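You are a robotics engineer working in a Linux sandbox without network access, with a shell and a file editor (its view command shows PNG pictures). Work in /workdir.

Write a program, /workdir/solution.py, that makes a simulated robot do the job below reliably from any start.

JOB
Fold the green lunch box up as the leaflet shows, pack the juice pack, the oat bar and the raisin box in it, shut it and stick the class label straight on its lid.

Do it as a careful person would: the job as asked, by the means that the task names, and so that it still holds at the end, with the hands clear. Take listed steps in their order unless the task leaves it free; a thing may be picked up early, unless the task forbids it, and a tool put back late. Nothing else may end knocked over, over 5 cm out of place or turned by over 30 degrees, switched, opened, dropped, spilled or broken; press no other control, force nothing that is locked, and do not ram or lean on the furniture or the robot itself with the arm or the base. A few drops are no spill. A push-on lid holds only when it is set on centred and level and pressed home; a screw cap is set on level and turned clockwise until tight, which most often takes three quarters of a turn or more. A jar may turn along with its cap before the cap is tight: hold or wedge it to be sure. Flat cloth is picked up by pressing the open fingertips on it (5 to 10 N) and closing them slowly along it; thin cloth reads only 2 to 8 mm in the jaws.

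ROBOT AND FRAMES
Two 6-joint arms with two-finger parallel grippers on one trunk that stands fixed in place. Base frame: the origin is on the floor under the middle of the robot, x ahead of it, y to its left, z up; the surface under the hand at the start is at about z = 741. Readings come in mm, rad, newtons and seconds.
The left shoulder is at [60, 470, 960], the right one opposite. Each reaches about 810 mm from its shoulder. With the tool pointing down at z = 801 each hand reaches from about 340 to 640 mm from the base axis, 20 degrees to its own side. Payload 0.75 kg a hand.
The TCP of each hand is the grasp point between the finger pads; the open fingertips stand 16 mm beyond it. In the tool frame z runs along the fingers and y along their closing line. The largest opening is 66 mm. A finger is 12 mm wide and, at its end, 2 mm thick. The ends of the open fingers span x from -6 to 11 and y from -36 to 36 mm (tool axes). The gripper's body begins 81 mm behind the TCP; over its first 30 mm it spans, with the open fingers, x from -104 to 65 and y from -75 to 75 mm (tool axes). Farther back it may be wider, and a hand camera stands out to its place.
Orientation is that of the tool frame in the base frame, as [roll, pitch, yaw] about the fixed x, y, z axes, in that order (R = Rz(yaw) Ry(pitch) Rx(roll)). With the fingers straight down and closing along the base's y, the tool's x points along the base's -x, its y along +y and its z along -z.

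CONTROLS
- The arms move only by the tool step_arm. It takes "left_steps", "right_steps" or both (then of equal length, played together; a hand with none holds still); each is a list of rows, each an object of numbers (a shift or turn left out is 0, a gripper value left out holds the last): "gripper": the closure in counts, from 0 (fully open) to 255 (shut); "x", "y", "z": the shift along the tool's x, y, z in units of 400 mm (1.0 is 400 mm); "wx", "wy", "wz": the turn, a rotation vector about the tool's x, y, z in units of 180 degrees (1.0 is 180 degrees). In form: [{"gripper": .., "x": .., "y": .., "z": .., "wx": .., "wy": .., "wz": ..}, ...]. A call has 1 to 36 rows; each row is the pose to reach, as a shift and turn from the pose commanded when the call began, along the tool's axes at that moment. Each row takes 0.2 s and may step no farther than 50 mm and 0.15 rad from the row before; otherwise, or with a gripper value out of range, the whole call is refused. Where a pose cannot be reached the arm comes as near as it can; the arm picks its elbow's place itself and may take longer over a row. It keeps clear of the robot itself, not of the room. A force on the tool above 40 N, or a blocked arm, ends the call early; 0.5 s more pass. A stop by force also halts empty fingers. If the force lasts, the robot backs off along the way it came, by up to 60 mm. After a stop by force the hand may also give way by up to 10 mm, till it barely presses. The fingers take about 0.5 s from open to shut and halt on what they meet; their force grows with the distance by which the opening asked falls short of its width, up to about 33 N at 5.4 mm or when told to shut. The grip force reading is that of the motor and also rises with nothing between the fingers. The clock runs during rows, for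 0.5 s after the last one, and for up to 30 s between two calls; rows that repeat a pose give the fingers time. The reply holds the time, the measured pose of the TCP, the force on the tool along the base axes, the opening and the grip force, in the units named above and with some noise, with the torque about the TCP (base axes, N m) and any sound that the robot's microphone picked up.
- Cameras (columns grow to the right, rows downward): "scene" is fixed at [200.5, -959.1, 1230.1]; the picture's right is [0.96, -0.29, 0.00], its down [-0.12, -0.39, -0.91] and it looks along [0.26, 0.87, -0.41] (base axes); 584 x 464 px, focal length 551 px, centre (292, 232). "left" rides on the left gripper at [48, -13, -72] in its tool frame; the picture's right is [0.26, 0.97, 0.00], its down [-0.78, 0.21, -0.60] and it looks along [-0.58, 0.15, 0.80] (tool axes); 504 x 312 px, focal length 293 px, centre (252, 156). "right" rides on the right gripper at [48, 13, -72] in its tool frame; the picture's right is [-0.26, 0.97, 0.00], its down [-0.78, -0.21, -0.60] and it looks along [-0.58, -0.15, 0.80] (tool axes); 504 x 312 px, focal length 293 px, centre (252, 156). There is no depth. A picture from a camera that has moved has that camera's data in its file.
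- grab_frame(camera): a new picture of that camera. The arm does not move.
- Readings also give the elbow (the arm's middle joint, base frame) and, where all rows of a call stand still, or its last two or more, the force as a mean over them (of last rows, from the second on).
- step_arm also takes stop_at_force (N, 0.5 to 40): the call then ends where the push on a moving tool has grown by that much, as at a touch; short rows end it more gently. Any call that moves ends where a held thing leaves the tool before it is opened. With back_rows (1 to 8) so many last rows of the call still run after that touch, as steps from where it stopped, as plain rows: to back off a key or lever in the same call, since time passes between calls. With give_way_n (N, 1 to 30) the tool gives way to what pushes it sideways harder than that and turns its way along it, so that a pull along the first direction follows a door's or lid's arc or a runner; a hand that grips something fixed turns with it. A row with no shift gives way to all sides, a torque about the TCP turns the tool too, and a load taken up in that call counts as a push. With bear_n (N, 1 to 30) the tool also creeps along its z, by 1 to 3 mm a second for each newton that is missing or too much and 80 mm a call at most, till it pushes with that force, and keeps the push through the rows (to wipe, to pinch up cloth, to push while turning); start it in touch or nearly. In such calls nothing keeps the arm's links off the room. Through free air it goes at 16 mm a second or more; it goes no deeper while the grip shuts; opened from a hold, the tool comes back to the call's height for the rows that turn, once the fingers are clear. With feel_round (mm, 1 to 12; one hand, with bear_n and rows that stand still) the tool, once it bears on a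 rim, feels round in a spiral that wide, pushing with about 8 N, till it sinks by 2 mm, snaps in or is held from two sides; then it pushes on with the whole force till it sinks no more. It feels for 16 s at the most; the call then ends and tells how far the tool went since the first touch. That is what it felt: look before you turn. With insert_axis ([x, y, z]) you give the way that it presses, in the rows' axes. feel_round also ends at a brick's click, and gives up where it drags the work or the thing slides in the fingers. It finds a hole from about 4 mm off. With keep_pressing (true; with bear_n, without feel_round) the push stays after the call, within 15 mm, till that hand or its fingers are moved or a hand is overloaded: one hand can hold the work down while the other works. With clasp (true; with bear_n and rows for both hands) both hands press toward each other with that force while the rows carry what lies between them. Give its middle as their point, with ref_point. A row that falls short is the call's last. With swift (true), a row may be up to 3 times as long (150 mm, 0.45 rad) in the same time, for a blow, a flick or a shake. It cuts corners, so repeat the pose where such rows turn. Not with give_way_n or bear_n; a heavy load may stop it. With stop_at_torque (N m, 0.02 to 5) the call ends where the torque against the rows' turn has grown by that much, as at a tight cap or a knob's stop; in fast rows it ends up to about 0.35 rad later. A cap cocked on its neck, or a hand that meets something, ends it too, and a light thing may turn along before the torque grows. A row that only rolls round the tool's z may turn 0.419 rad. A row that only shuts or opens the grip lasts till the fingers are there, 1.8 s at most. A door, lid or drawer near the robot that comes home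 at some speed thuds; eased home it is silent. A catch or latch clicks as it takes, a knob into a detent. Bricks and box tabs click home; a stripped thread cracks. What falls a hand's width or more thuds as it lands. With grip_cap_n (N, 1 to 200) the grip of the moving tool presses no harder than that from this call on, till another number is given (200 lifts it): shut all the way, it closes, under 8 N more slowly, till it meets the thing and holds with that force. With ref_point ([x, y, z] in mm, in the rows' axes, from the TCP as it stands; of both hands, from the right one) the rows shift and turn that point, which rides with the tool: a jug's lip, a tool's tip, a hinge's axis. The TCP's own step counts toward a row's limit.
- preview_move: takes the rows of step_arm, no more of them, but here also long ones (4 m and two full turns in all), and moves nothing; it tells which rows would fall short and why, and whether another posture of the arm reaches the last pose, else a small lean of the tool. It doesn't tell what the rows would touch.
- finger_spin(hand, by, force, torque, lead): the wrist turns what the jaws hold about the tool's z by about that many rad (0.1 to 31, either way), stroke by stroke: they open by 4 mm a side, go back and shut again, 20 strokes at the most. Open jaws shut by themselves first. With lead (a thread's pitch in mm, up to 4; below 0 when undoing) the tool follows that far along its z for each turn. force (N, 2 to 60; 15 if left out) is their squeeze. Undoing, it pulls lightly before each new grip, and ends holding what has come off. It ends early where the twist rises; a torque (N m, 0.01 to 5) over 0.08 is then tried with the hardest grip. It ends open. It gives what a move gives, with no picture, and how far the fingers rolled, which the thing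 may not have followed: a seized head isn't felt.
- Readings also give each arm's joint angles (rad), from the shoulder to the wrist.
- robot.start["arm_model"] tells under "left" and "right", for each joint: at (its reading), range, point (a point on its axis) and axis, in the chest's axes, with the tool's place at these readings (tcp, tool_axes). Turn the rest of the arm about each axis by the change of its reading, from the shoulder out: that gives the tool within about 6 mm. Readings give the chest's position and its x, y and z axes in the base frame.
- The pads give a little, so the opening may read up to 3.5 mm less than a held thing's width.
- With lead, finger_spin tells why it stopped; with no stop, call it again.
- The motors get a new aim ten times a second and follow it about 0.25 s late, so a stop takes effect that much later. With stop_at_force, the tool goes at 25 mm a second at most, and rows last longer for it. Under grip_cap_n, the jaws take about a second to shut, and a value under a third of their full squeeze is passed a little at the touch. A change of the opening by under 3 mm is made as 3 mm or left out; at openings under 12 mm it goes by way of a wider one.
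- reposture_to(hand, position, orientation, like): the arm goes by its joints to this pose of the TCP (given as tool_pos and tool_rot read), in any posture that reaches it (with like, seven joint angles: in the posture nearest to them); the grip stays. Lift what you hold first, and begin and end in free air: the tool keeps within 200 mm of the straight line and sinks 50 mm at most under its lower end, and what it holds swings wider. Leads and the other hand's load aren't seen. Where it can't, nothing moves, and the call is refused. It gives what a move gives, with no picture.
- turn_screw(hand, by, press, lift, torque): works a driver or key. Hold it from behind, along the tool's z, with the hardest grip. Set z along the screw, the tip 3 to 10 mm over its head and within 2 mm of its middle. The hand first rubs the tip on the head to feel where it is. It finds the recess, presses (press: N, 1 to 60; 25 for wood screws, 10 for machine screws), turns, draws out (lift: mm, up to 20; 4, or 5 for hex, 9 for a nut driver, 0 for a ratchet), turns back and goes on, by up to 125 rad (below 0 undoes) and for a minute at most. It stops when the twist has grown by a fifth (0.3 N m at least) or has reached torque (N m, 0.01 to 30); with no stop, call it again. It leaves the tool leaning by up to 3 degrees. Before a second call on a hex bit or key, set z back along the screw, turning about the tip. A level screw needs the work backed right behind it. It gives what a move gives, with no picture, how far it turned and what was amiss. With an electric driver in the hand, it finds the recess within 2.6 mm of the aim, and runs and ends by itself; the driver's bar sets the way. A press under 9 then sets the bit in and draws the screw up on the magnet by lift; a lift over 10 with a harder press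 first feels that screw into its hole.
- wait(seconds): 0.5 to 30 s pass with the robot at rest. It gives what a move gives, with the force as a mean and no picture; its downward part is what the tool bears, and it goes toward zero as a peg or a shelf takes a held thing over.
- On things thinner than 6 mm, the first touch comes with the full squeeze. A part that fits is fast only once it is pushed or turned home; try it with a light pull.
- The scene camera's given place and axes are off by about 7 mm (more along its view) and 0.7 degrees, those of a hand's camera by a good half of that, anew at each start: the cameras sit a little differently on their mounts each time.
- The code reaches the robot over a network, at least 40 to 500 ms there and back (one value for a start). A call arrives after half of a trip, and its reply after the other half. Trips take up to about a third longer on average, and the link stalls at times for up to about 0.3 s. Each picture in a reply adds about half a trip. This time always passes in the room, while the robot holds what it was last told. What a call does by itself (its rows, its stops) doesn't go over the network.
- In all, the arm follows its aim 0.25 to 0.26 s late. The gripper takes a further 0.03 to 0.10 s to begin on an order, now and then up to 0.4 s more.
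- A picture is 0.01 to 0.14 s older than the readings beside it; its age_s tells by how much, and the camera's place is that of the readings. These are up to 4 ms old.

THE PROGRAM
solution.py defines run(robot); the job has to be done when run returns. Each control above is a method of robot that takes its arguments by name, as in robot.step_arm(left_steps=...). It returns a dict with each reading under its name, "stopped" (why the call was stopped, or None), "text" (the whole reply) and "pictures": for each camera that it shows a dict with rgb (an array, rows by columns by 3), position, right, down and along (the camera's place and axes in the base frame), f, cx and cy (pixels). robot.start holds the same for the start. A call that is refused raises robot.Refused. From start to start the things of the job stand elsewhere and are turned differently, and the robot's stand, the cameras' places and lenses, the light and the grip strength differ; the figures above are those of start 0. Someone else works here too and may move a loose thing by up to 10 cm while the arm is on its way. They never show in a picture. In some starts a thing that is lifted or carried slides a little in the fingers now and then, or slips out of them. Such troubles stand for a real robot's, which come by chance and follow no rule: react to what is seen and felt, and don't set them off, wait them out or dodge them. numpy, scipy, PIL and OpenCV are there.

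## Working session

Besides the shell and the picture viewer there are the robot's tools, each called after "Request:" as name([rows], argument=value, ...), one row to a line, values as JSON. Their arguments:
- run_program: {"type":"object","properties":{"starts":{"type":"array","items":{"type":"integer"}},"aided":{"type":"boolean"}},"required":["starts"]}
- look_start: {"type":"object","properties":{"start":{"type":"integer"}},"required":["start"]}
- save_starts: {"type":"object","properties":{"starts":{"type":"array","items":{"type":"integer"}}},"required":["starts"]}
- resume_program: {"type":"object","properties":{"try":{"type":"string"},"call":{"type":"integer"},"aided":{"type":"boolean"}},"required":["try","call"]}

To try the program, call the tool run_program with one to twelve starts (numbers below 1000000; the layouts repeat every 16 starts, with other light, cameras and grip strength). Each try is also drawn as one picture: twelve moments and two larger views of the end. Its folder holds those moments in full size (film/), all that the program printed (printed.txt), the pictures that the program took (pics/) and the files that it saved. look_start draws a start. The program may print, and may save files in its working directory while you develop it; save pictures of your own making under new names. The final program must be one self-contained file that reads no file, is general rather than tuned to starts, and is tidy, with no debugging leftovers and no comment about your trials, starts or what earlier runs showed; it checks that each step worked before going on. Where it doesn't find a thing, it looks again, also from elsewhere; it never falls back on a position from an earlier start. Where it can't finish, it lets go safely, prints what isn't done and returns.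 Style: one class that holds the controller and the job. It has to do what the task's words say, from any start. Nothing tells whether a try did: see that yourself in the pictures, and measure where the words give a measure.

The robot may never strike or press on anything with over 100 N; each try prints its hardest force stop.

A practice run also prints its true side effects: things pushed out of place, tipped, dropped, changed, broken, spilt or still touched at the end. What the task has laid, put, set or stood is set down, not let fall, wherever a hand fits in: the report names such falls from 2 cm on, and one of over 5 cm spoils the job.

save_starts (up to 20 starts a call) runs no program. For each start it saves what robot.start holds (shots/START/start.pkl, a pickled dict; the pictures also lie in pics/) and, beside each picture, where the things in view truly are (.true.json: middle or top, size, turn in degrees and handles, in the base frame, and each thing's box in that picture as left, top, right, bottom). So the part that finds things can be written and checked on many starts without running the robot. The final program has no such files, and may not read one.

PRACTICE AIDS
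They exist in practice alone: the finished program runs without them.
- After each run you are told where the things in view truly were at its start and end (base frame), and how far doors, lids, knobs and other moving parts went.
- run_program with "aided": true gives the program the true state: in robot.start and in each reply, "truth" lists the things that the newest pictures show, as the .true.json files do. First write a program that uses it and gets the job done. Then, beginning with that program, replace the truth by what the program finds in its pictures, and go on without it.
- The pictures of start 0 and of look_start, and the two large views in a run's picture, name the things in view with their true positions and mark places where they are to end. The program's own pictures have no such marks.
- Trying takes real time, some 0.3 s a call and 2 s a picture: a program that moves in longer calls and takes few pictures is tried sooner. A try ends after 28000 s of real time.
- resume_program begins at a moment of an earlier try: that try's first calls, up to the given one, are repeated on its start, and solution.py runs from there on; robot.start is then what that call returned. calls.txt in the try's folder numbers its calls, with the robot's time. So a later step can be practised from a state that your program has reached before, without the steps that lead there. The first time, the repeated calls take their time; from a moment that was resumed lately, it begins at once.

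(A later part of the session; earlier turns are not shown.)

View /workdir/runs/090_start0/film.png

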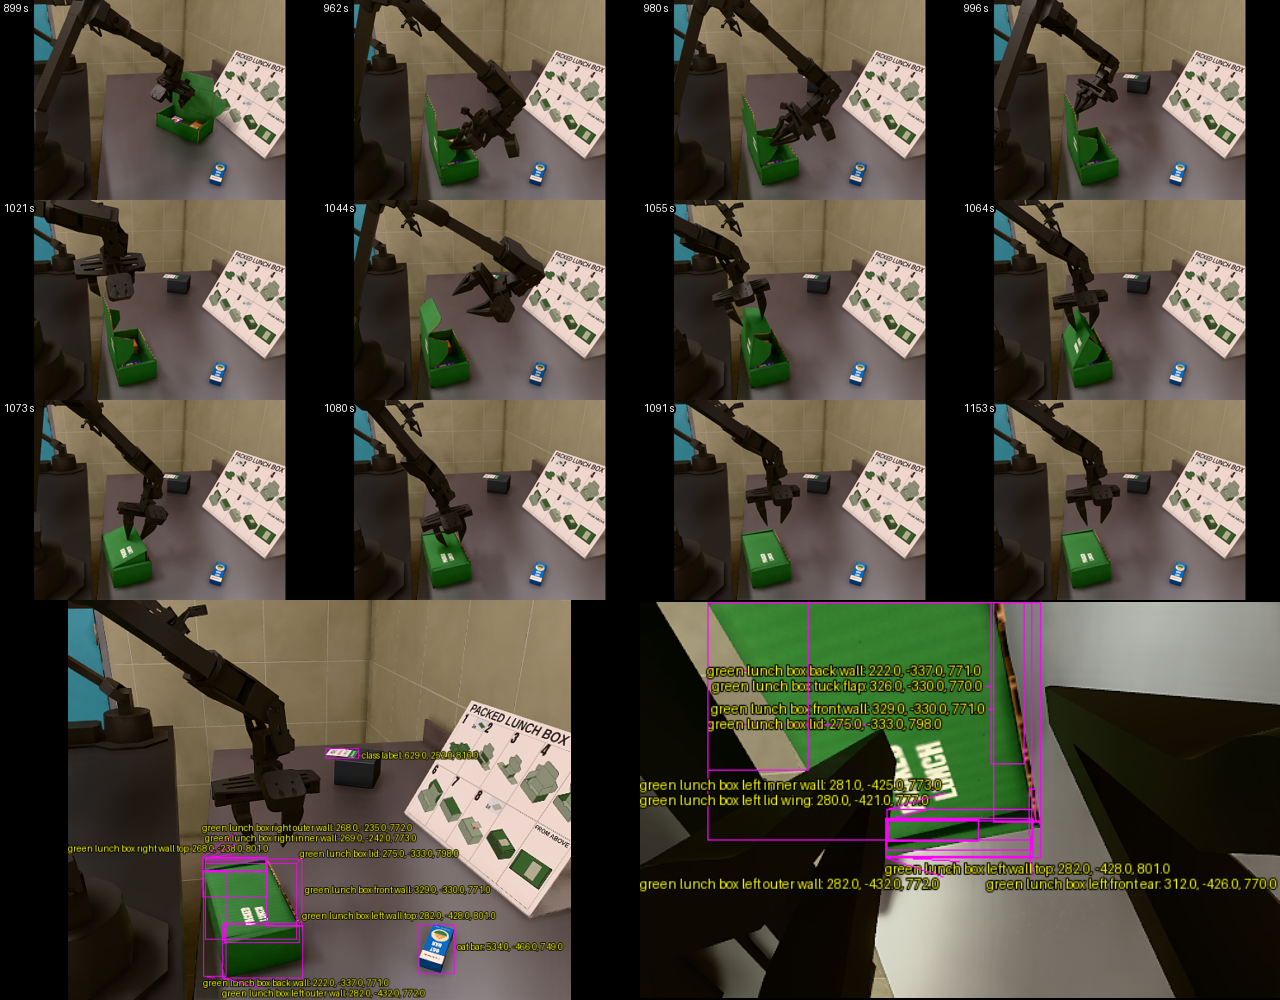

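```bash
cd /workdir && ls runs/080_start0/pics | head -40 | tr '\n' ' '; grep -l "seek\|survey" runs/*/solution.py >/dev/null; for r in runs/0[4-8]*; do if grep -q "j.survey" $r/solution.py; then echo -n "$r "; fi; done
```

```text
081_right.json 081_right.png 083_scene.json 083_scene.png 084_right.json 084_right.png 093_scene.json 093_scene.png 094_right.json 094_right.png 095_scene.json 095_scene.png 097_scene.json 097_scene.png 098_right.json 098_right.png 110_scene.json 110_scene.png 111_right.json 111_right.png 112_scene.json 112_scene.png 114_scene.json 114_scene.png 115_right.json 115_right.png 126_scene.json 126_scene.png 127_right.json 127_right.png 128_scene.json 128_scene.png 130_scene.json 130_scene.png 131_right.json 131_right.png 140_scene.json 140_scene.png 141_right.json 141_right.png runs/068_start0 runs/068_start12 runs/068_start13 runs/068_start2 
```

```bash
cd /workdir && cat > dev/src/90_label.py <<'E'
    # ---- Labelling ----

    @staticmethod
    def hold_on_label(skew, flip, pitch=0.0):
        """Where the fingertips hold the label, in its own frame: by the end that overhangs the feeder."""
        return shift(-28 * Y) @ turn(-X, pitch) @ frame(ORIGIN, vec(sin(skew), cos(skew), 0), flip * Z)

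    def peeling(self, hand, skew, flip):
        def plan(pitch):
            def at(back, up, opening):
                return self.at_tip(self.things['feeder'].pose @ shift(vec(0, -back, up)) @ self.hold_on_label(skew, flip, pitch), opening)

            return dict(enter=[at(40, 25, 30), at(25, 0, 30), at(0, -1, 30)], grip=[at(0, -1, 0)],
                        leave=[at(2, 8, 0), at(10, 30, 0), at(25, 70, 0)])

        def act(legs, **_):
            self.move(legs['enter'][:2], stride=12)
            self.settle(legs['enter'][1])
            self.move(legs['enter'][2:], stride=8)
            self.move(legs['grip'], stride=8, dwell=3)
            self.load = [(solid(np.vstack([LABEL - 4 * Z, LABEL + 4 * Z])), shift(TIP) @ inv(self.hold_on_label(skew, flip)))]
            self.insist(legs['leave'], stride=6)

        return Stroke('take the label', plan, act, choices(pitch=(16, 22, 28)), touching=['feeder'], hands=[hand], subject='feeder')

    def label_place(self, end):
        """Where the label goes, clear of the print on the lid."""
        return self.footing() @ shift(vec(13, 0, 61)) @ turn(Z, end)

    def sticking(self, hand, skew, flip):
        """The label's free end meets the lid first; at last the lower finger draws out from under the other end."""
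        def plan(end, pitch):
            def at(back, up, opening, pitch=pitch):
                pose = self.label_place(end) @ shift(vec(0, -back, up)) @ self.hold_on_label(skew, flip, pitch)
                return self.at_tip(pose, opening, -flip)

            drop = 68 * sin(pitch)
            return dict(enter=[at(-5, drop + height, 0) for height in (50, 15)], lay=[at(-5, drop, 0), at(-2, drop / 2, 0), at(0, 3, 0)],
                        leave=[at(0, 3, 12), at(8, 3, 12), at(16, 3, 12), at(30, 4, 12), at(45, 50, 12)])

        def act(legs, **_):
            self.move(legs['enter'], stride=12)
            self.insist(legs['lay'], stride=5, dwell=1)
            self.load = []
            self.insist(legs['leave'], stride=4, dwell=1)

        return Stroke('stick the label on', plan, act, choices(pitch=(28, 36), end=(0, 180)), hands=[hand])

    def smoothing(self):
        """Dabs the label down all over with both fingertips."""
        def plan(end, pitch):
            def at(y, height, opening):
                return self.at_tip(self.label_place(end) @ frame(vec(0, y, height), vec(0, sin(pitch), -cos(pitch)), X), opening)

            return dict(enter=[at(0, 70, 20)], dab=[at(y, height, opening) for y, opening in ((0, 20), (28, 40), (0, 40), (-28, 40)) for height in (20, 0, 20)],
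                        leave=[at(0, 70, 40)])

        def act(legs, **_):
            self.move(legs['enter'])
            for above, on in zip(legs['dab'][::3], legs['dab'][1::3]):
                self.move([above, on], stride=12)
                self.move([on], push=10, dwell=4)
                self.move([above], stride=12)
            self.move(legs['leave'])

        return Stroke('press the label down', plan, act, choices(pitch=(0, 25, 45), end=(0, 180)))

E
python3 - <<'E'
import sys; sys.path.insert(0,'/workdir/dev')
from ed import *
rep("frame(vec(0, y, CARD), -Z, flip * X)","frame(vec(0, y, CARD + 58 * ('lid' in self.done)), -Z, flip * X)")
E
cat > /tmp/l.py <<'E'
def lab(j,tag):
    j.robot.grab_frame(camera='scene'); T=j.robot.truth; t=T['class label']; P=shift(vec(*t['centre']))@turn(Z,t['yaw'])
    b=T['green lunch box']; B=shift(vec(*b['centre'])-1.5*Z)@turn(Z,b['yaw'])
    print(tag,j.robot.n,'w%.1f'%j.width(),'tool',apply(inv(j.tool()@shift(TIP)),P[:3,3]).round(),'box',apply(inv(B),P[:3,3]).round(),wrap(t['yaw']-b['yaw'],180),'tilt',t['tilt'],t['size'],t['foot_top_z'],'lid',T['lid']['now'])
E
(cat /tmp/p.py /tmp/l.py; cat <<'E'
def test(j):
    j.cheat=True; j.done.add('lid'); j.state=j.bent({'lid':90,'flap':90})
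    Dev.S=lambda s,tag:lab(s,tag)
    j.sliding=lambda places: Stroke('x',None,None,[])
    j.seek('feeder'); j.check_things()
    ways={w:j.sticking(*w) for w in itertools.product(HANDS,(0,25,-25),(1,-1)) if j.choose(j.peeling(*w))}
    print(list(ways))
    st=j.get_ready(list(ways.values()))[0]
    w=next(w for w,s in ways.items() if s is st); print(w); j.mark('ready')
    j.seek('feeder'); j.check_things()
    j.recheck=lambda s: True
    j.perform(traced(j,j.peeling(*w)),may_shift=False); j.snap(j.hand); j.mark('held')
    j.perform(traced(j,st),may_shift=False); j.snap(j.hand); j.mark('laid')
    j.perform(traced(j,j.smoothing()),may_shift=False); j.snap(j.hand)
E
) | python3 dev/build.py 090 end && python3 dev/mock.py 0 | grep -v '  >'
```

```text
resume 090_start0 572
START 0 cpu 4 pics 44
things  lea [ -86.4   -6.5 -132.4] -85.6 oat [9.7 4.  0.1] -0.1 fee [0. 0. 0.] 0.0
[('left', 0, 1), ('left', 0, -1), ('left', 25, 1), ('left', 25, -1), ('left', -25, 1), ('left', -25, -1)]
DO 581 t13 drag the box dragging r 30 1 @280 -334 94 r259/62
('left', 0, 1)
== MARK ready 587 t 21.6 cpu 3
things  lea [ -86.4   -6.5 -132.4] -85.6 oat [9.7 4.  0.1] -0.1 fee [0. 0. 0.] 0.0
DO 593 t39 take the label peeling l 16 @400 -54 94 r624/151
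== MARK held 614 t 45.8 cpu 4
DO 615 t51 stick the label on sticking l 28 180 @400 -54 94 r624/151
== MARK laid 634 t 60.0 cpu 4
DO 636 t70 press the label down smoothing r 0 0 @400 -54 94 r538/43
== MARK end 665 t 81.0 cpu 4
```

Request:
resume_program(try="090_start0", call=572, aided=true)

```text
start 0: the program ran to its end; ended at 1278 s after 91 calls; force stops 0; side effects: none; picture: runs/091_start0/film.png
truly, at the start (base frame, mm): green lunch box middle [346.0, -134.0, 742.0], turned -60.0 degrees; juice pack middle [426.0, -389.0, 756.0], turned 12.0 degrees; green lunch box inside top [350.0, -132.0, 744.0], turned -60.0 degrees; oat bar middle [534.0, -466.0, 749.0], turned 138.0 degrees; raisin box middle [294.0, -412.0, 750.0], turned 49.0 degrees; class label middle [629.0, 252.0, 816.0], turned -122.0 degrees; green lunch box left outer wall middle [282.0, -24.0, 742.0], turned to -0.0 degrees (shut 90.0, open 0.0); green lunch box left wall top middle [266.0, 4.0, 742.0], turned to 0.0 degrees (shut 90.0, open 0.0); green lunch box left inner wall middle [250.0, 32.0, 742.0], turned to 0.0 degrees (shut 90.0, open 0.0); green lunch box left front ear middle [216.0, -72.0, 742.0], turned to -0.0 degrees (shut 90.0, open 0.0); green lunch box left back ear middle [358.0, 9.0, 742.0], turned to 0.0 degrees (shut 90.0, open 0.0); green lunch box front wall middle [274.0, -176.0, 742.0], turned to 0.0 degrees (shut 90.0, open 0.0); green lunch box back wall middle [418.0, -93.0, 742.0], turned to -0.0 degrees (shut 90.0, open 0.0); green lunch box left lid wing middle [435.0, 42.0, 742.0], turned to 0.0 degrees (shut 90.0, open 0.0); green lunch box right front ear middle [335.0, -278.0, 742.0], turned to -0.0 degrees (shut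 90.0, open 0.0); green lunch box lid middle [489.0, -52.0, 742.0], turned to -0.0 degrees (shut 90.0, open 0.0)
truly, at the end (base frame, mm): oat bar middle [534.0, -466.0, 749.0], turned 138.0 degrees; class label middle [358.0, -52.0, 800.0], turned -93.0 degrees; green lunch box lid middle [359.0, -62.0, 798.0], turned to 91.4 degrees (shut 90.0, open 0.0); green lunch box right wall top middle [365.0, 33.0, 801.0], turned to 82.3 degrees (shut 90.0, open 0.0); green lunch box front wall middle [414.0, -65.0, 771.0], turned to 89.3 degrees (shut 90.0, open 0.0); green lunch box tuck flap middle [411.0, -65.0, 770.0], turned to 88.2 degrees (shut 90.0, open 0.0); green lunch box right inner wall middle [365.0, 29.0, 773.0], turned to 96.9 degrees (shut 90.0, open 0.0); green lunch box right outer wall middle [365.0, 37.0, 772.0], turned to 89.6 degrees (shut 90.0, open 0.0); green lunch box back wall middle [306.0, -59.0, 771.0], turned to 91.1 degrees (shut 90.0, open 0.0); green lunch box left wall top middle [354.0, -157.0, 801.0], turned to 80.5 degrees (shut 90.0, open 0.0); green lunch box left lid wing middle [354.0, -149.0, 777.0], turned to 89.0 degrees (shut 90.0, open 0.0); green lunch box left inner wall middle [354.0, -153.0, 773.0], turned to 98.7 degrees (shut 90.0, open 0.0); green lunch box left outer wall middle [354.0, -160.0, 772.0], turned to 89.6 degrees (shut 90.0, open 0.0); label feeder middle [665.0, 229.0, 778.0], turned -122.0 degrees; leaflet middle [803.0, -223.0, 873.0], turned -87.0 degrees
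truly, parts that move: green lunch box left outer wall turns from 90 (shut) to 0 (open) degrees: -0 at the start, -0 to 89.6 on the way, 89.6 at the end; green lunch box left wall top turns from 90 (shut) to 0 (open) degrees: 0 at the start, 0 to 80.6 on the way, 80.5 at the end; green lunch box left inner wall turns from 90 (shut) to 0 (open) degrees: 0 at the start, 0 to 98.7 on the way, 98.7 at the end; green lunch box left front ear turns from 90 (shut) to 0 (open) degrees: -0 at the start, -0 to 89.5 on the way, 89.5 at the end; green lunch box left back ear turns from 90 (shut) to 0 (open) degrees: 0 at the start, 0 to 0 on the way, 0 at the end; green lunch box front wall turns from 90 (shut) to 0 (open) degrees: 0 at the start, 0 to 89.5 on the way, 89.3 at the end; green lunch box back wall turns from 90 (shut) to 0 (open) degrees: -0 at the start, -0 to 91.3 on the way, 91.1 at the end; green lunch box left lid wing turns from 90 (shut) to 0 (open) degrees: 0 at the start, -6.8 to 138.9 on the way, 89 at the end
```

```bash
cd /workdir && dev/o.sh 'xxx'
```

```text
# 091_start0
things  lea [ -86.4   -6.5 -132.4] -85.6 oat [9.7 4.  0.1] -0.1 fee [ 7.3  1.7 -0.4] -0.5
[('left', 0, 1), ('left', 0, -1), ('left', 25, 1), ('left', 25, -1), ('left', -25, 1), ('left', -25, -1)]
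obs0 581 sr ok 43/63 mv 0 0  | d[ 1.3  5.3 -0.1] 0.1 t0 fl=88 ro=90 rw=89
DO 581 t1173 drag the box dragging r 30 1 @280 -334 94 r259/62
obs1 587 sr ok 42/46 mv 4 -1  | ba=91 fl=88 ro=90
('left', 0, 1)
== MARK ready 587 t 1184.4 cpu 4
things  lea [ -86.4   -6.5 -132.4] -85.6 oat [9.7 4.  0.1] -0.1 fee [ 7.2  1.7 -0.4] -0.2
DO 592 t1200 take the label peeling l 16 @402 -57 93 r629/150
  > 594 w30.2 tool [-5. 12. 46.] box [ 559. -394.   76.] -36.0 tilt 0 [60.0, 80.0, 0.0] [815.0, 817.0] lid 91.2
  > 596 w30.2 tool [-4. 12. 45.] box [ 559. -394.   76.] -36.0 tilt 0 [60.0, 80.0, 0.0] [815.0, 817.0] lid 91.2
  > 598 w30.2 tool [-5. 11. 45.] box [ 559. -394.   76.] -36.0 tilt 0 [60.0, 80.0, 0.0] [815.0, 817.0] lid 91.2
  > 600 w30.2 tool [-5. 12. 45.] box [ 559. -394.   76.] -36.0 tilt 0 [60.0, 80.0, 0.0] [815.0, 817.0] lid 91.2
  > 602 w30.2 tool [-4.  6. 21.] box [ 559. -394.   76.] -36.0 tilt 0 [60.0, 80.0, 0.0] [815.0, 817.0] lid 91.2
  > 604 w0.3 tool [-5.  8. 21.] box [ 558. -395.   80.] -36.0 tilt 0 [60.0, 80.0, 0.0] [816.0, 823.0] lid 91.2
  > 606 w0.3 tool [-5.  3. 21.] box [ 559. -391.   84.] -36.0 tilt 10 [60.0, 80.0, 0.0] [816.0, 831.0] lid 91.2
  > 608 w0.3 tool [-6. -3. 22.] box [ 565. -383.   98.] -36.0 tilt 21 [60.0, 80.0, 0.0] [825.0, 852.0] lid 91.2
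  > 610 w0.3 tool [-6. -2. 21.] box [ 574. -372.  138.] -36.0 tilt 22 [60.0, 80.0, 0.0] [865.0, 893.0] lid 91.2
== MARK held 611 t 1213.5 cpu 5
DO 613 t1228 stick the label on sticking l 28 180 @402 -57 93 r629/150
  > 615 w0.3 tool [-2. -8. 22.] box [ 275. -138.   92.] -1.0 tilt 34 [60.0, 80.0, 0.0] [811.0, 855.0] lid 91.2
  > 617 w0.3 tool [-2. -8. 23.] box [ 274. -137.   78.] -1.0 tilt 33 [60.0, 80.0, 0.0] [798.0, 841.0] lid 91.2
  > 619 w0.3 tool [-2.  2. 21.] box [ 276. -141.   70.] -1.0 tilt 17 [60.0, 80.0, 0.0] [798.0, 824.0] lid 91.2
  > 621 w0.3 tool [-3.  7. 19.] box [ 276. -141.   66.] -1.0 tilt 3 [60.0, 80.0, 0.0] [798.0, 813.0] lid 91.2
  > 623 w12.5 tool [-2.  1. 19.] box [ 275. -140.   64.] -1.0 tilt 3 [60.0, 80.0, 0.0] [798.0, 812.0] lid 91.3
  > 625 w12.5 tool [-4.  0. 19.] box [ 276. -134.   64.] -2.0 tilt 2 [60.0, 80.0, 0.0] [798.0, 811.0] lid 91.3
  > 627 w12.5 tool [-4.  1. 20.] box [ 277. -127.   64.] -4.0 tilt 2 [60.0, 80.0, 0.0] [798.0, 810.0] lid 91.3
  > 629 w12.5 tool [-5.  0. 19.] box [ 275. -112.   64.] -6.0 tilt 2 [60.0, 80.0, 0.0] [798.0, 812.0] lid 91.2
  > 631 w12.5 tool [ -3. -41.  51.] box [ 275. -103.   60.] -7.0 tilt 2 [60.0, 80.0, 0.0] [798.0, 802.0] lid 91.2
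== MARK laid 632 t 1244.7 cpu 5
DO 634 t1257 press the label down smoothing r 0 0 @402 -57 93 r536/42
  > 636 w20.6 tool [40. -3. 71.] box [ 275. -103.   60.] -7.0 tilt 2 [60.0, 80.0, 0.0] [798.0, 802.0] lid 91.2
  > 638 w20.6 tool [42. -5.  2.] box [ 275. -103.   60.] -7.0 tilt 2 [60.0, 80.0, 0.0] [798.0, 802.0] lid 91.2
  > 640 w20.6 tool [41. -4. -1.] box [ 275. -103.   60.] -7.0 tilt 3 [60.0, 80.0, 0.0] [798.0, 802.0] lid 91.4
  > 642 w20.6 tool [41. -6. 22.] box [ 274. -103.   60.] -7.0 tilt 3 [60.0, 80.0, 0.0] [798.0, 802.0] lid 91.4
  > 644 w39.7 tool [15. -5.  2.] box [ 274. -103.   60.] -7.0 tilt 3 [60.0, 80.0, 0.0] [798.0, 802.0] lid 91.4
  > 646 w39.4 tool [15. -4.  1.] box [ 274. -103.   60.] -7.0 tilt 3 [60.0, 80.0, 0.0] [798.0, 802.0] lid 91.4
  > 648 w39.7 tool [15. -5. 22.] box [ 274. -103.   60.] -7.0 tilt 3 [60.0, 80.0, 0.0] [798.0, 802.0] lid 91.4
  > 650 w39.7 tool [44. -4.  1.] box [ 274. -103.   60.] -7.0 tilt 3 [60.0, 80.0, 0.0] [798.0, 802.0] lid 91.4
  > 652 w39.4 tool [43. -3. -1.] box [ 274. -103.   60.] -7.0 tilt 3 [60.0, 80.0, 0.0] [798.0, 802.0] lid 91.4
  > 654 w39.7 tool [45. -5. 24.] box [ 274. -103.   60.] -7.0 tilt 3 [60.0, 80.0, 0.0] [798.0, 802.0] lid 91.4
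  > 656 w39.7 tool [72. -5.  2.] box [ 274. -103.   60.] -7.0 tilt 3 [60.0, 80.0, 0.0] [798.0, 802.0] lid 91.4
  > 658 w39.7 tool [72. -5.  1.] box [ 274. -103.   60.] -7.0 tilt 3 [60.0, 80.0, 0.0] [798.0, 802.0] lid 91.4
  > 660 w39.7 tool [72. -4. 22.] box [ 275. -102.   60.] -7.0 tilt 3 [60.0, 80.0, 0.0] [798.0, 802.0] lid 91.4
  > 662 w39.7 tool [43. -7. 73.] box [ 275. -102.   60.] -7.0 tilt 3 [60.0, 80.0, 0.0] [798.0, 802.0] lid 91.4
== MARK end 663 t 1278.1 cpu 6
```

```bash
cd /workdir && ls runs/091_start0/pics/*.png | xargs -n1 basename | grep -v scene | tr '\n' ' '; cat dev/mont.py dev/ov.py; grep -n "heard\|stuck\|stick" runs/091_start0/calls.txt | head
```

```text
638_left.png 642_right.png 648_right.png 652_left.png 672_left.png 693_left.png 724_right.png import sys
from PIL import Image, ImageDraw
# usage: mont.py out cols scale rot files...
out,cols,sc,rot=sys.argv[1],int(sys.argv[2]),float(sys.argv[3]),int(sys.argv[4])
ims=[]
for f in sys.argv[5:]:
    im=Image.open(f).convert('RGB').rotate(rot,expand=True)
    im=im.resize((int(im.width*sc),int(im.height*sc)),Image.LANCZOS)
    ImageDraw.Draw(im).text((2,2),f.split('/')[-1],fill=(255,255,0))
    ims.append(im)
w=max(i.width for i in ims);h=max(i.height for i in ims)
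W=Image.new('RGB',(w*min(cols,len(ims)),h*((len(ims)+cols-1)//cols)))
for k,i in enumerate(ims): W.paste(i,(w*(k%cols),h*(k//cols)))
W.save(out)
# ov.py try scale cols obs... : overlays of the logged result (r suffix: redo)
import sys; sys.path.insert(0,'/workdir/dev')
from core import *
R=Replay(sys.argv[1]); ims=[]
for a in sys.argv[4:]:
    V=R.load(int(a.rstrip('rh')))
    if 'r' in a: print(R.j.observe(V,R.o['doubts'],*R.o['a'],**R.o['k']),R.j.quality,R.j.state[:21])
    else: R.j.state=R.o['after']
    ims+=[overlay(R.j,v,k=float(sys.argv[2])) for v in V if 'h' not in a or v.camera!='scene']
sheet(ims,int(sys.argv[3]))
```

View /workdir/runs/091_start0/film.png

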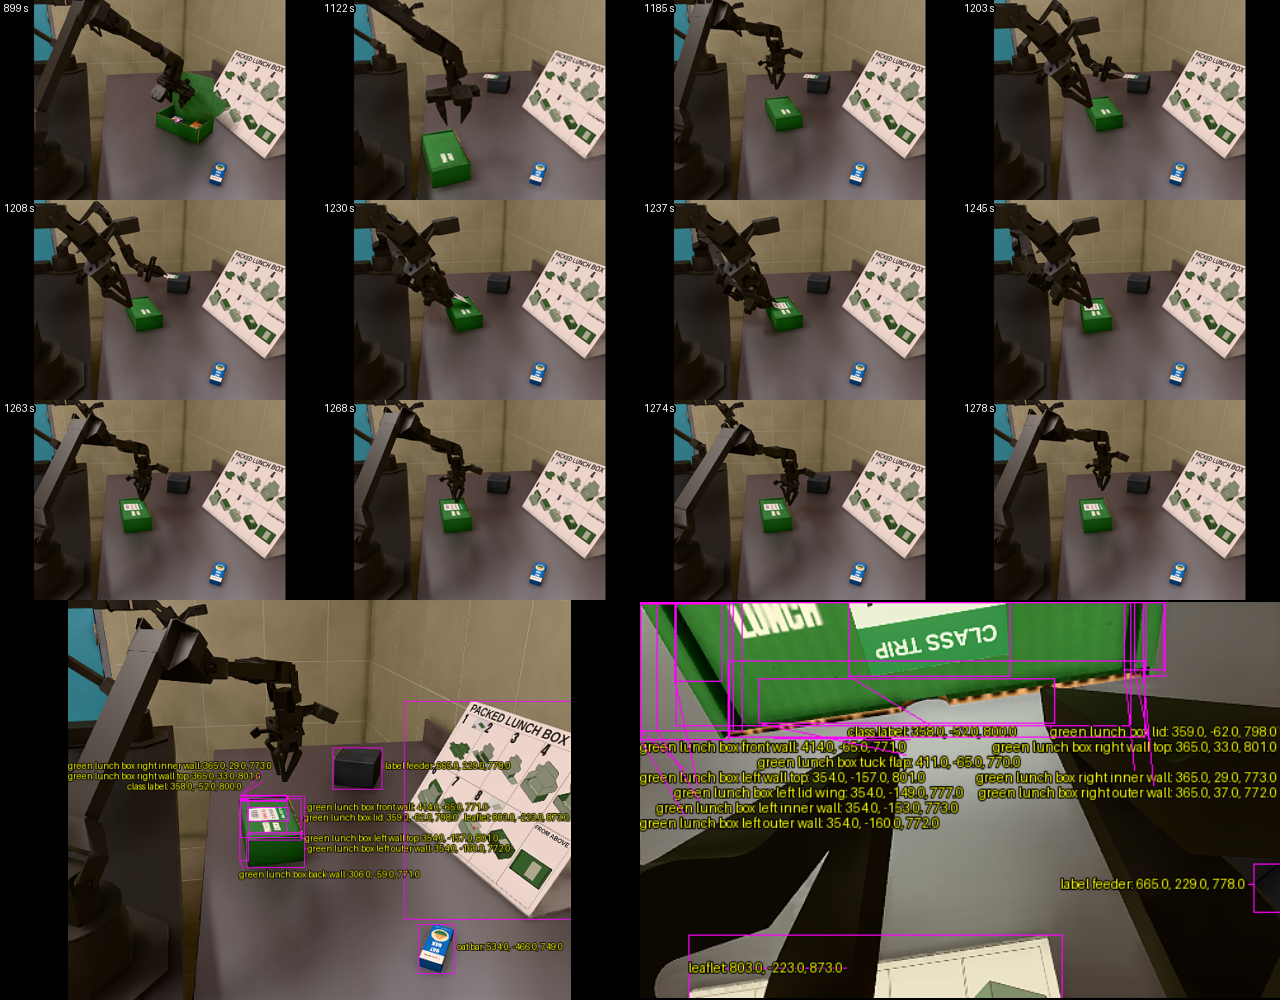

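```bash
cd /workdir && python3 - <<'E'
import sys; sys.path.insert(0,'/workdir/dev')
from ed import *
put('90','''
    def sticking(self, hand, skew, flip):
        """The label's free end meets the lid first. Then the upper finger pins it while the lower one draws away from its glue."""
        def plan(end, pitch):
            def at(back, up, opening, pitch):
                pose = self.label_place(end) @ shift(vec(0, -back, up)) @ self.hold_on_label(skew, flip, pitch)
                return self.at_tip(pose, opening, -flip)

            drop = 68 * sin(pitch)
            return dict(enter=[at(-5, drop + height, 0, pitch) for height in (50, 15)],
                        lay=[at(-5, drop, 0, pitch), at(-2, drop / 2, 0, pitch), at(0, 2, 0, pitch), at(0, 2, 14, pitch), at(2, 1, 24, 90)],
                        peel=[at(back, 0, 22 + back, 92) for back in (2, 20)],
                        leave=[at(20, height, 42, 92) for height in (15, 70)])

        def act(legs, **_):
            self.move(legs['enter'], stride=12)
            self.insist(legs['lay'], stride=5, dwell=1)
            self.load = []
            self.insist(legs['peel'], stride=4, dwell=2, push=8)
            self.insist(legs['leave'], stride=10)

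        return Stroke('stick the label on', plan, act, choices(pitch=(28, 36), end=(0, 180)), hands=[hand])
''')
E
cat > /tmp/l.py <<'E'
def lab(j,tag):
    j.robot.grab_frame(camera='scene'); T=j.robot.truth; t=T['class label']; P=vec(*t['centre']); L=T['lid']; B=shift(vec(*L['centre']))@turn(Z,L['yaw'])
    print(tag,j.robot.n,'w%.0f'%j.width(),'tool',apply(inv(j.tool()@shift(TIP)),P).round(),'lid',apply(inv(B),P).round(),wrap(t['yaw']-L['yaw'],180),'tilt',t['tilt'],t['foot_top_z'],L['centre'],L['now'])
E
python3 - <<'E'
import pickle
d=pickle.loads(pickle.load(open('/workdir/runs/091_start0/log.pkl','rb'))['ck']['end']); print(d['truth']['lid'],d['truth']['class label'],d['truth']['label feeder'],d['truth']['leaflet'])
E
```

```text
{'name': 'green lunch box lid', 'centre': [359.0, -62.0, 798.0], 'moves': 'turns', 'axis': [0.06, 1.0, 0.0], 'pivot': [307.0, -59.0, 800.0], 'now': 91.4, 'shut_open': [90.0, 0.0]} {'name': 'class label', 'centre': [358.0, -52.0, 800.0], 'size': [60.0, 80.0, 0.0], 'yaw': -93.0, 'tilt': 3, 'foot_top_z': [798.0, 802.0]} {'name': 'label feeder', 'centre': [665.0, 229.0, 778.0], 'size': [120.0, 118.0, 75.0], 'yaw': -122.0, 'tilt': 0, 'foot_top_z': [741.0, 816.0]} {'name': 'leaflet', 'centre': [803.0, -223.0, 873.0], 'size': [420.0, 193.0, 265.0], 'yaw': -87.0, 'tilt': 0, 'foot_top_z': [741.0, 1006.0]}
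```

```bash
cd /workdir && cat > /tmp/l.py <<'E'
def lab(j,tag):
    j.robot.grab_frame(camera='scene'); T=j.robot.truth; t=T['class label']; P=vec(*t['centre']); L=T['lid']; yaw=bearing(L['axis']); B=shift(vec(*L['centre']))@turn(Z,yaw)
    print(tag,j.robot.n,'w%.0f'%j.width(),'lid',apply(inv(B),P).round(),round(wrap(t['yaw']-yaw,180)),'tilt',t['tilt'],t['foot_top_z'][1],*L['centre'][:2],L['now'])
E
(cat /tmp/p.py /tmp/l.py; cat <<'E'
def test(j):
    Dev.S=lambda s,tag:lab(s,tag)
    j.recheck=lambda s: True
    j.perform(traced(j,j.sticking('left',0,1)),may_shift=False); j.snap(j.hand); j.mark('laid')
    j.perform(j.smoothing(),may_shift=False); j.S('end')
    j.look(apply(j.footing(),vec(0,0,60)),Z,230); j.look(apply(j.footing(),vec(0,0,60)),vec(-1,-1,.5),170)
E
) | python3 dev/build.py 091 held && python3 dev/mock.py 0 | grep -v '  >'
```

```text
resume 091_start0 611
START 0 cpu 0 pics 0
test:1861 perform:1818 perform:896 get_ready:1008 Setback('the hand cannot get there to stick the label on')
== MARK end 611 t 0.0 cpu 1
```

```bash
cd /workdir && (cat /tmp/p.py /tmp/l.py; cat <<'E'
def test(j):
    Dev.S=lambda s,tag:lab(s,tag)
    j.recheck=lambda s: True
    j.label_place=lambda end: j.footing() @ shift(vec(45, 0, 61)) @ turn(Z, end)
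    j.perform(traced(j,j.sticking('left',0,1)),may_shift=False); j.snap(j.hand); j.mark('laid')
    j.perform(j.smoothing(),may_shift=False); j.S('end')
    j.look(apply(j.footing(),vec(0,0,60)),Z,230); j.look(apply(j.footing(),vec(40,0,60)),vec(-1,-1,.5),170)
E
) | python3 dev/build.py 091 held && python3 dev/mock.py 0 | grep -v '  >'
```

```text
resume 091_start0 611
START 0 cpu 1 pics 14
DO 613 t13 stick the label on sticking l 28 180 @402 -57 93 r629/150
== MARK laid 634 t 23.2 cpu 1
DO 635 t27 press the label down smoothing l 25 180 @402 -57 93 r629/150
end 650 w40 lid [ 312. -226.   81.] -35 tilt 22 893.0 396.0 -57.0 91.2
== MARK end 654 t 39.8 cpu 1
```

Request:
resume_program(try="091_start0", call=611, aided=true)

```text
start 0: the program ran to its end; ended at 1275 s after 43 calls; force stops 0; side effects: none; picture: runs/092_start0/film.png
truly, at the start (base frame, mm): green lunch box middle [346.0, -134.0, 742.0], turned -60.0 degrees; juice pack middle [426.0, -389.0, 756.0], turned 12.0 degrees; green lunch box inside top [350.0, -132.0, 744.0], turned -60.0 degrees; oat bar middle [534.0, -466.0, 749.0], turned 138.0 degrees; raisin box middle [294.0, -412.0, 750.0], turned 49.0 degrees; class label middle [629.0, 252.0, 816.0], turned -122.0 degrees; green lunch box left outer wall middle [282.0, -24.0, 742.0], turned to -0.0 degrees (shut 90.0, open 0.0); green lunch box left wall top middle [266.0, 4.0, 742.0], turned to 0.0 degrees (shut 90.0, open 0.0); green lunch box left inner wall middle [250.0, 32.0, 742.0], turned to 0.0 degrees (shut 90.0, open 0.0); green lunch box left front ear middle [216.0, -72.0, 742.0], turned to -0.0 degrees (shut 90.0, open 0.0); green lunch box left back ear middle [358.0, 9.0, 742.0], turned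 to 0.0 degrees (shut 90.0, open 0.0); green lunch box front wall middle [274.0, -176.0, 742.0], turned to 0.0 degrees (shut 90.0, open 0.0); green lunch box back wall middle [418.0, -93.0, 742.0], turned to -0.0 degrees (shut 90.0, open 0.0); green lunch box left lid wing middle [435.0, 42.0, 742.0], turned to 0.0 degrees (shut 90.0, open 0.0); green lunch box right front ear middle [335.0, -278.0, 742.0], turned to -0.0 degrees (shut 90.0, open 0.0); green lunch box lid middle [489.0, -52.0, 742.0], turned to -0.0 degrees (shut 90.0, open 0.0)
truly, at the end (base frame, mm): oat bar middle [534.0, -466.0, 749.0], turned 138.0 degrees; class label middle [394.0, -16.0, 800.0], turned -87.0 degrees; green lunch box lid middle [397.0, -57.0, 798.0], turned to 91.3 degrees (shut 90.0, open 0.0); green lunch box back wall middle [344.0, -60.0, 771.0], turned to 91.2 degrees (shut 90.0, open 0.0); green lunch box right wall top middle [392.0, 38.0, 801.0], turned to 82.3 degrees (shut 90.0, open 0.0); green lunch box left wall top middle [402.0, -152.0, 801.0], turned to 80.5 degrees (shut 90.0, open 0.0); green lunch box tuck flap middle [449.0, -54.0, 770.0], turned to 88.3 degrees (shut 90.0, open 0.0); green lunch box front wall middle [452.0, -54.0, 771.0], turned to 89.2 degrees (shut 90.0, open 0.0); green lunch box right lid wing middle [392.0, 30.0, 777.0], turned to 89.0 degrees (shut 90.0, open 0.0); green lunch box left lid wing middle [401.0, -144.0, 777.0], turned to 89.0 degrees (shut 90.0, open 0.0); green lunch box right inner wall middle [393.0, 34.0, 773.0], turned to 96.9 degrees (shut 90.0, open 0.0); green lunch box left inner wall middle [402.0, -148.0, 773.0], turned to 98.7 degrees (shut 90.0, open 0.0); green lunch box right outer wall middle [392.0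, 41.0, 772.0], turned to 89.6 degrees (shut 90.0, open 0.0); green lunch box left outer wall middle [403.0, -155.0, 772.0], turned to 89.6 degrees (shut 90.0, open 0.0); label feeder middle [665.0, 229.0, 778.0], turned -122.0 degrees
truly, parts that move: green lunch box left outer wall turns from 90 (shut) to 0 (open) degrees: -0 at the start, -0 to 89.6 on the way, 89.6 at the end; green lunch box left wall top turns from 90 (shut) to 0 (open) degrees: 0 at the start, 0 to 80.5 on the way, 80.5 at the end; green lunch box left inner wall turns from 90 (shut) to 0 (open) degrees: 0 at the start, 0 to 98.7 on the way, 98.7 at the end; green lunch box left front ear turns from 90 (shut) to 0 (open) degrees: -0 at the start, -0 to 89.5 on the way, 89.5 at the end; green lunch box left back ear turns from 90 (shut) to 0 (open) degrees: 0 at the start, 0 to 0 on the way, 0 at the end; green lunch box front wall turns from 90 (shut) to 0 (open) degrees: 0 at the start, 0 to 89.3 on the way, 89.2 at the end; green lunch box back wall turns from 90 (shut) to 0 (open) degrees: -0 at the start, -0 to 91.3 on the way, 91.2 at the end; green lunch box left lid wing turns from 90 (shut) to 0 (open) degrees: 0 at the start, 0 to 89 on the way, 89 at the end
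```

```bash
cd /workdir && dev/o.sh 'xxx'; python3 dev/mont.py /tmp/m.png 2 1.2 0 $(ls runs/092*/pics/*left.png | tail -2)
```

```text
# 092_start0
DO 613 t1228 stick the label on sticking l 28 180 @402 -57 93 r629/150
  > 615 w0 lid [40.  4. 35.] 0 tilt 34 855.0 396.0 -57.0 91.2
  > 617 w0 lid [39.  3. 22.] 0 tilt 32 841.0 396.0 -57.0 91.2
  > 619 w0 lid [39.  0. 14.] 0 tilt 19 826.0 396.0 -57.0 91.2
  > 621 w0 lid [41. -0.  7.] 0 tilt 2 813.0 396.0 -58.0 91.2
  > 623 w14 lid [40. -0.  7.] 0 tilt 2 812.0 396.0 -58.0 91.3
  > 625 w24 lid [41. -4. 14.] 0 tilt 9 826.0 396.0 -58.0 91.4
  > 627 w24 lid [41. -4. 12.] 0 tilt 2 823.0 396.0 -58.0 91.4
  > 629 w42 lid [41.  1.  2.] 0 tilt 2 803.0 398.0 -59.0 91.2
  > 631 w42 lid [40.  1.  2.] 0 tilt 2 803.0 398.0 -58.0 91.2
  > 633 w42 lid [40.  1.  2.] 0 tilt 2 803.0 398.0 -58.0 91.2
== MARK laid 634 t 1246.6 cpu 1
DO 635 t1251 press the label down smoothing l 25 180 @402 -57 93 r629/150
end 650 w40 lid [41.  1.  2.] 0 tilt 2 802.0 397.0 -57.0 91.3
== MARK end 654 t 1274.6 cpu 1
```

View /tmp/m.png

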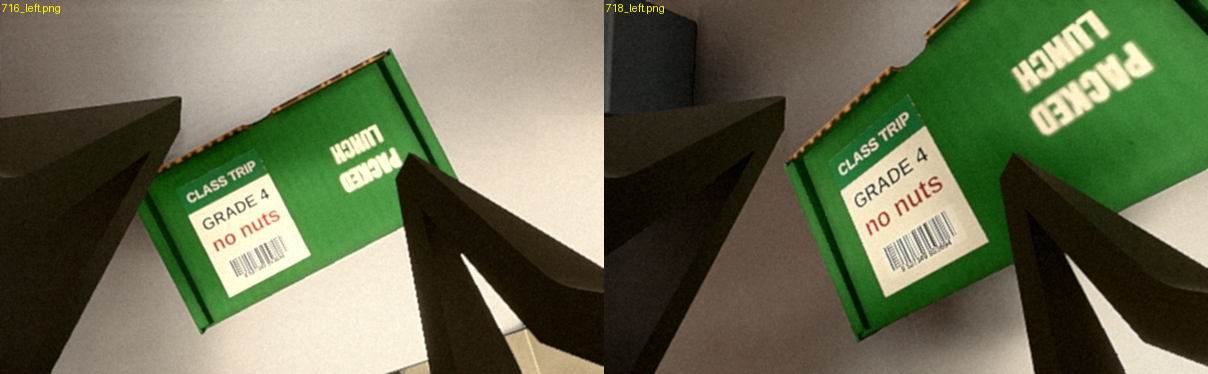

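```bash
cd /workdir && python3 - <<'E'
import sys; sys.path.insert(0,'/workdir/dev')
from ed import *
drop('righting')
put('70','''
    def holds(self, name):
        return np.abs(self.width() - FOOD[name][0][::2]).min() < 6

    def fetching(self, name):
        """Brings a piece of food nearer with whatever grip reaches it, and turns one end toward the shoulder."""
        thing, width = self.things[name], FOOD[name][0][0]
        hand = self.nearest_hand(thing.pose[:3, 3])
        home = bearing(SHOULDER[hand] - thing.pose[:3, 3])
        spin = np.clip(wrap(home - bearing(thing.pose[:, 1]), 180), -50, 50)
        others = self.cloud(self.room_bodies([name]) + self.box_bodies())
        goals = [shift((*polar(way, home + aside), 0)) @ thing.pose @ turn(Z, spin) for way in (90, 120, 60, 30) for aside in (0, 25, -25, 50, -50)]
        goal = max(goals, key=lambda pose: min(self.gap([(thing.body, pose)], others, 35), self.overlap(pose[None], ORIGIN[None])[0] + 25))

        def plan(pitch, roll, skew, end):
            hold = turn(Z, end + skew) @ shift(width / 2 * abs(sin(roll)) * Z) @ turn(Y, roll) @ self.hold_on(name, pitch)

            def over(pose, height, opening):
                return self.at_tip(shift(height * Z) @ pose @ hold, opening)

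            return dict(enter=[over(thing.pose, height, OPEN) for height in (80, 35, 2)], grip=[over(thing.pose, 0, 0)],
                        carry=[over(thing.pose, 35, 0), over(goal, 35, 0), over(goal, 0, 0)],
                        leave=[over(goal, height, width + 18) for height in (0, 70)])

        def act(legs, **_):
            self.grasp(name, legs)
            self.move(legs['carry'], stride=12, dwell=1)
            self.release(legs)

        return Stroke(f'fetch the {name}', plan, act, choices(pitch=(25, 38, 50), roll=(0, 15, -15), skew=(0, 14, -14, 26, -26), end=(0, 180)),
                      touching=[name], hands=[hand], subject=name)

    def release(self, legs):
        self.move(legs['leave'][:1], stride=OPEN, dwell=3, grip_cap_n=FULL_GRIP)
        self.load = []
        self.move(legs['leave'], stride=15)

    def laying(self, name, hand, pitch):
        """The juice and the raisins go to the ends, with the hand tilted away from the wall, and the bar between them.

        Each is led up to the back wall, so that the flap finds room in front of it.
        """
        size = FOOD[name][0]

        def plan(x):
            tilt = 11 * np.sign(x) * (abs(x) > 30)
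            place = vec(x, 48 - size[1] / 2, CARD + (size[2] + size[0] * abs(sin(tilt))) / 2)

            def at(way, opening):
                return self.at_tip(self.footing() @ shift(place + way) @ turn(-Y, tilt) @ self.hold_on(name, pitch), opening)

            down = [(-x / 4, -16, 85), (-x / 8, 2, 64), (-x / 10, 2, 45)]
            return dict(enter=[at(way, 0) for way in down + [(0, 9, 6), ORIGIN]],
                        leave=[at(way, size[0] + 8) for way in [ORIGIN] + down[::-1]])

        def act(legs, x):
            if not self.holds(name):
                raise Slipped(f'the {name} is gone')
            self.move(legs['enter'], stride=12, dwell=1)
            self.packed[name] = x
            self.release(legs)
            self.review()

        places = [x for x in (51, -51) if all(x * other < 0 for other in self.packed.values())]
        return Stroke(f'pack the {name}', plan, act, choices(x=places or [-self.packed['juice pack'] / 20]), hands=[hand])

    def carry(self, pairs):
        """Of pairs of strokes that take a thing and put it down, makes one, with the box first brought to where it serves."""
        pairs = [(take, put) for take, put in pairs if self.choose(take)]
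        if pairs:
            chosen = self.get_ready([put for _, put in pairs])[0]
            for stroke in next(pair for pair in pairs if pair[1] is chosen):
                self.perform(stroke, may_shift=False)
        return bool(pairs)

    def pack(self, name):
        self.seek(name)
        if not self.carry([(self.taking(name, *way), self.laying(name, *way)) for way in itertools.product(HANDS, (19, 15, 24))]):
            self.perform(self.fetching(name), may_shift=False)
''')
put('80','''
    def lid_strokes(self):
        """The strokes that can come next in shutting the box."""
        wings = [self.turning_wing(side, leans) for leans, enough in (((60, 48), 76), ((15, 30, 0), 40))
                 for side in SIDES if self.angle(f'{side} wing') < enough]
        return wings or [self.curling_flap() if self.angle('flap') < 38 else self.tucking()]
''')
rep("""            self.expect({'lid': 90}, 2)
""","""            self.expect({'lid': 90}, 2)
            if self.angle('lid') > 83:
                self.done.add('lid')
""")
put('90','''
    def label(self):
        self.seek('feeder')
        ways = itertools.product(HANDS, (0, 25, -25), (1, -1))
        if not self.carry([(self.peeling(*way), self.sticking(*way)) for way in ways]):
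            raise Setback('the label is out of reach')
''')
rep("""            self.load = []
            self.insist(legs['peel']""","""            self.load = []
            self.done.add('label')
            self.insist(legs['peel']""")
rep("""                self.move([above], stride=12)
            self.move(legs['leave'])
""","""                self.move([above], stride=12)
            self.move(legs['leave'])
            self.done.add('pressing')
""")
rep("return [hand for hand in self.workers if hand in stroke.hands]","return [hand for hand in stroke.hands if hand in self.workers or len(stroke.hands) == 1]")
open('/workdir/dev/src/95_job.py','w').write('''    # ---- The job ----

    def let_go(self):
        """Opens the fingers where they are and draws them back."""
        tool, opening = self.tool(), min(self.width() + 20, OPEN)
        self.load = []
        for way in (ORIGIN, 10 * Z - 30 * tool[:3, 2], 30 * Z - 70 * tool[:3, 2]):
            with contextlib.suppress(Setback):
                self.move([(shift(way) @ tool, opening)], stride=15, dwell=2, grip_cap_n=FULL_GRIP)

    def steps(self):
        """The parts of the job: what each is, a test whether it is done, and what takes it further."""
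        yield 'folding the box', lambda: self.done >= set(SIDES), lambda: self.perform(*self.tray_strokes())
        for name in FOOD:
            yield f'packing the {name}', lambda: name in self.packed, lambda: self.pack(name)
        yield 'shutting the lid', lambda: 'lid' in self.done, lambda: self.perform(*self.lid_strokes())
        yield 'sticking the label on', lambda: 'label' in self.done, self.label
        yield 'pressing the label down', lambda: 'pressing' in self.done, lambda: self.perform(self.smoothing())

    def run(self):
        self.survey()
        for what, is_done, advance in self.steps():
            setbacks = 0
            self.tries.clear()
            while not is_done():
                if setbacks > 2 or any(count > (6 if name.startswith('lift') else 2) for name, count in self.tries.items() if 'the box' not in name):
                    raise Setback(f'{what} {dict(self.tries)}')
                try:
                    advance()
                except Setback as setback:
                    print('SETBACK', setback)
                    setbacks += 1
                    if 'no room' in str(setback):
                        raise
                    self.let_go()
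                    self.review(slide=20)

''')
rep("FOOD = {'juice pack': (vec(45, 78, 30), 26), 'oat bar': (vec(32, 84, 17), 217), 'raisin box': (vec(42, 60, 18), 274)}","FOOD = {'juice pack': (vec(45, 78, 30), 26), 'raisin box': (vec(42, 60, 18), 274), 'oat bar': (vec(32, 84, 17), 217)}")
s=open('/workdir/dev/mock.py').read()
s=s.replace("if not s.tries and not G['CKPT']","if not hasattr(s,'table')").replace("        if not s.tries: s.things[n]","        if not hasattr(s,'table'): s.things[n]")
s=s.replace("    def give(s,n):\n","    seek=J.seek\n    def seek2(s,n): s.had=dict(getattr(s,'had',{}),**s.things); seek(s,n)\n    J.seek=seek2\n    def give(s,n):\n")
open('/workdir/dev/mock.py','w').write(s)
rep("""            self.move(legs['carry'], stride=12, dwell=1)
""","""            self.move(legs['carry'], stride=12, dwell=1)
            self.things[name].pose = goal
""")
rep("""            return dict(enter=[over(thing.pose, height, OPEN) for height in (80, 35, 2)], grip=[over(thing.pose, 0, 0)],
                        carry=[over(thing.pose, 35, 0),""","""            start = self.things[name].pose
            return dict(enter=[over(start, height, OPEN) for height in (80, 35, 2)], grip=[over(start, 0, 0)],
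                        carry=[over(start, 35, 0),""")
E
echo "def test(j): j.run()" | python3 dev/build.py; time dev/mall.sh
```

```text
Still running in the background as job /tmp/bash_jobs.1000/089f7aff8179 (pid 14635).
```

```bash
cat /tmp/bash_jobs.1000/089f7aff8179/stdout | cut -c7-150; cat /workdir/dev/lay.py | head -30
```

```text
0 cpu 57 pics 166 strokes 36 slides 8 t 678.4 
1 cpu 44 pics 124 strokes 23 slides 7 t 470.8 Setback('there is no room to pack the raisin box')
2 cpu 39 pics 152 strokes 30 slides 3 t 521.6 Setback('sticking the label on {}')
3 cpu 67 pics 173 strokes 33 slides 7 t 654.2 Setback('sticking the label on {}')
4 cpu 76 pics 179 strokes 39 slides 10 t 714.2 
5 cpu 32 pics 149 strokes 29 slides 5 t 534.0 Setback('sticking the label on {}')
6 cpu 12 pics 40 strokes 2 slides 0 t 102.0 Setback('there is no room to fold the front')
7 cpu 6 pics 44 strokes 3 slides 0 t 108.8 Setback('there is no room to fold the back')
8 cpu 40 pics 157 strokes 31 slides 5 t 527.4 Setback('sticking the label on {}')
9 cpu 91 pics 188 strokes 41 slides 12 t 773.4 
10 cpu 40 pics 148 strokes 33 slides 4 t 546.4 
11 cpu 23 pics 56 strokes 6 slides 2 t 169.2 Setback('there is no room to fold the back')
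12 cpu 55 pics 160 strokes 35 slides 7 t 644.4 
13 cpu 51 pics 160 strokes 34 slides 6 t 648.6 
14 cpu 5 pics 31 strokes 0 slides 0 t 83.2 Setback('there is no room to lift the front')
15 cpu 16 pics 52 strokes 5 slides 1 t 160.2 Setback('there is no room to fold the left front ear')
18 cpu 67 pics 175 strokes 38 slides 9 t 729.8 
34 cpu 30 pics 58 strokes 7 slides 2 t 186.4 Setback('there is no room to fold the back')
21 cpu 29 pics 149 strokes 29 slides 5 t 534.2 Setback('sticking the label on {}')
22 cpu 34 pics 148 strokes 29 slides 4 t 508.0 Setback('sticking the label on {}')
23 cpu 48 pics 156 strokes 35 slides 6 t 573.2 
40 cpu 37 pics 129 strokes 22 slides 6 t 468.8 Setback('packing the raisin box {}')
26 cpu 6 pics 30 strokes 0 slides 0 t 79.8 Setback('there is no room to lift the front')
42 cpu 12 pics 38 strokes 2 slides 0 t 115.6 Setback('there is no room to fold the front')
27 cpu 4 pics 31 strokes 0 slides 0 t 83.6 Setback('there is no room to lift the front')
44 cpu 50 pics 164 strokes 35 slides 7 t 684.6 
45 cpu 22 pics 55 strokes 6 slides 2 t 172.8 Setback('there is no room to fold the left front ear')
30 cpu 64 pics 175 strokes 38 slides 6 t 660.2 
46 cpu 78 pics 192 strokes 42 slides 14 t 785.8 
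31 cpu 73 pics 189 strokes 42 slides 11 t 743.0 
import sys,json,glob; sys.path.insert(0,'/workdir/dev')
from lib0 import *
HALF=np.array([(0,-101),(5.5,-102.5),(9.5,-106.5),(11,-112.8),(96.5,-112.7),(96.5,-110.6),(120.7,-109.1),(145.6,-95.2),(145.7,-61.5),(141,-56.7),(96.5,-57.9),(96.5,-56),(158.5,-55.3),(158.5,-51.5),(221,-48.3),(221.2,48.1),(158.5,51.3),(158.5,55.2),(96.5,56.1),(96.5,58.3),(141,56.6),(145.9,61.5),(146,94.8),(120.9,108.9),(96.5,110.7),(96.5,113.4),(88.5,113.9),(88.5,115.6),(102.1,120.5),(112.3,128),(122.8,139),(136.9,160.6),(136.9,194.8),(88.6,212.2),(88.5,219),(82.8,219),(82.6,254.1),(77,264.9),(65.8,271.3),(0,271.3)])
OUT=np.r_[HALF,(HALF*[-1,1])[::-1]]
TAB=[(-7,135),(31,279),(54,147),(14,157),(-1,120),(55,105),(12,164),(12,133),(52,226),(14,145),(54,136),(4,115),(15,194),(0,219),(-13,119),(12,211)]
def things(i):
    T={}
    for f in glob.glob(f'/workdir/shots/{i}/pics/*.true.json'):
        for t in json.load(open(f))['things']: T[t['name']]=t
    return T
if __name__=='__main__':
    ims=[]
    for i in range(16):
        T=things(i); im=np.full((290,480,3),255,np.uint8)
        px=lambda P:np.int32([[(1100-p[1])/4,(1000-p[0])/4] for p in P])
        def poly(P,t,col): cv2.polylines(im,[px((Rz(t['yaw'])[:2,:2]@np.array(P).T).T+t['centre'][:2])],True,col)
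        rect=lambda a,b:np.array([(-a,-b),(a,-b),(a,b),(-a,b)])/2
        b=T['green lunch box']; poly(OUT,b,(0,140,0)); poly(rect(196,108),b,(0,140,0))
        for n,c in (('juice pack',(0,120,255)),('oat bar',(255,0,0)),('raisin box',(160,0,160)),('class label',(0,0,255))):
            if n in T: poly(rect(*T[n]['size'][:2]),T[n],c)
        l=T['class label']; poly(rect(120,118)+[0,42.4],l,(0,0,0))
        cv2.polylines(im,[px([(170,590),(170,-590),(-100,-590),(-100,590)])],True,(80,80,80))
        a,d=TAB[i]; n=Rz(a)[:2,0];t=Rz(a)[:2,1];e=b['centre'][:2]-n*d
        for k in (0,490): cv2.polylines(im,[px([e+n*k-t*900,e+n*k+t*900])],False,(150,150,150))
        for y in (470,-470):
            for r in (3,300,550): cv2.circle(im,tuple(map(int,px([(60,y)])[0])),r//4,(200,200,255))
        cv2.putText(im,str(i),(5,20),0,.7,(0,0,0)); im[0]=0;im[:,0]=0; ims.append(im)
        print(i,[(k[:3],v['centre'][:2],v['yaw']) for k,v in T.items() if not k.startswith('green')])
    cv2.imwrite('/tmp/m.png',np.vstack([np.hstack(ims[k:k+4]) for k in range(0,16,4)]))
```

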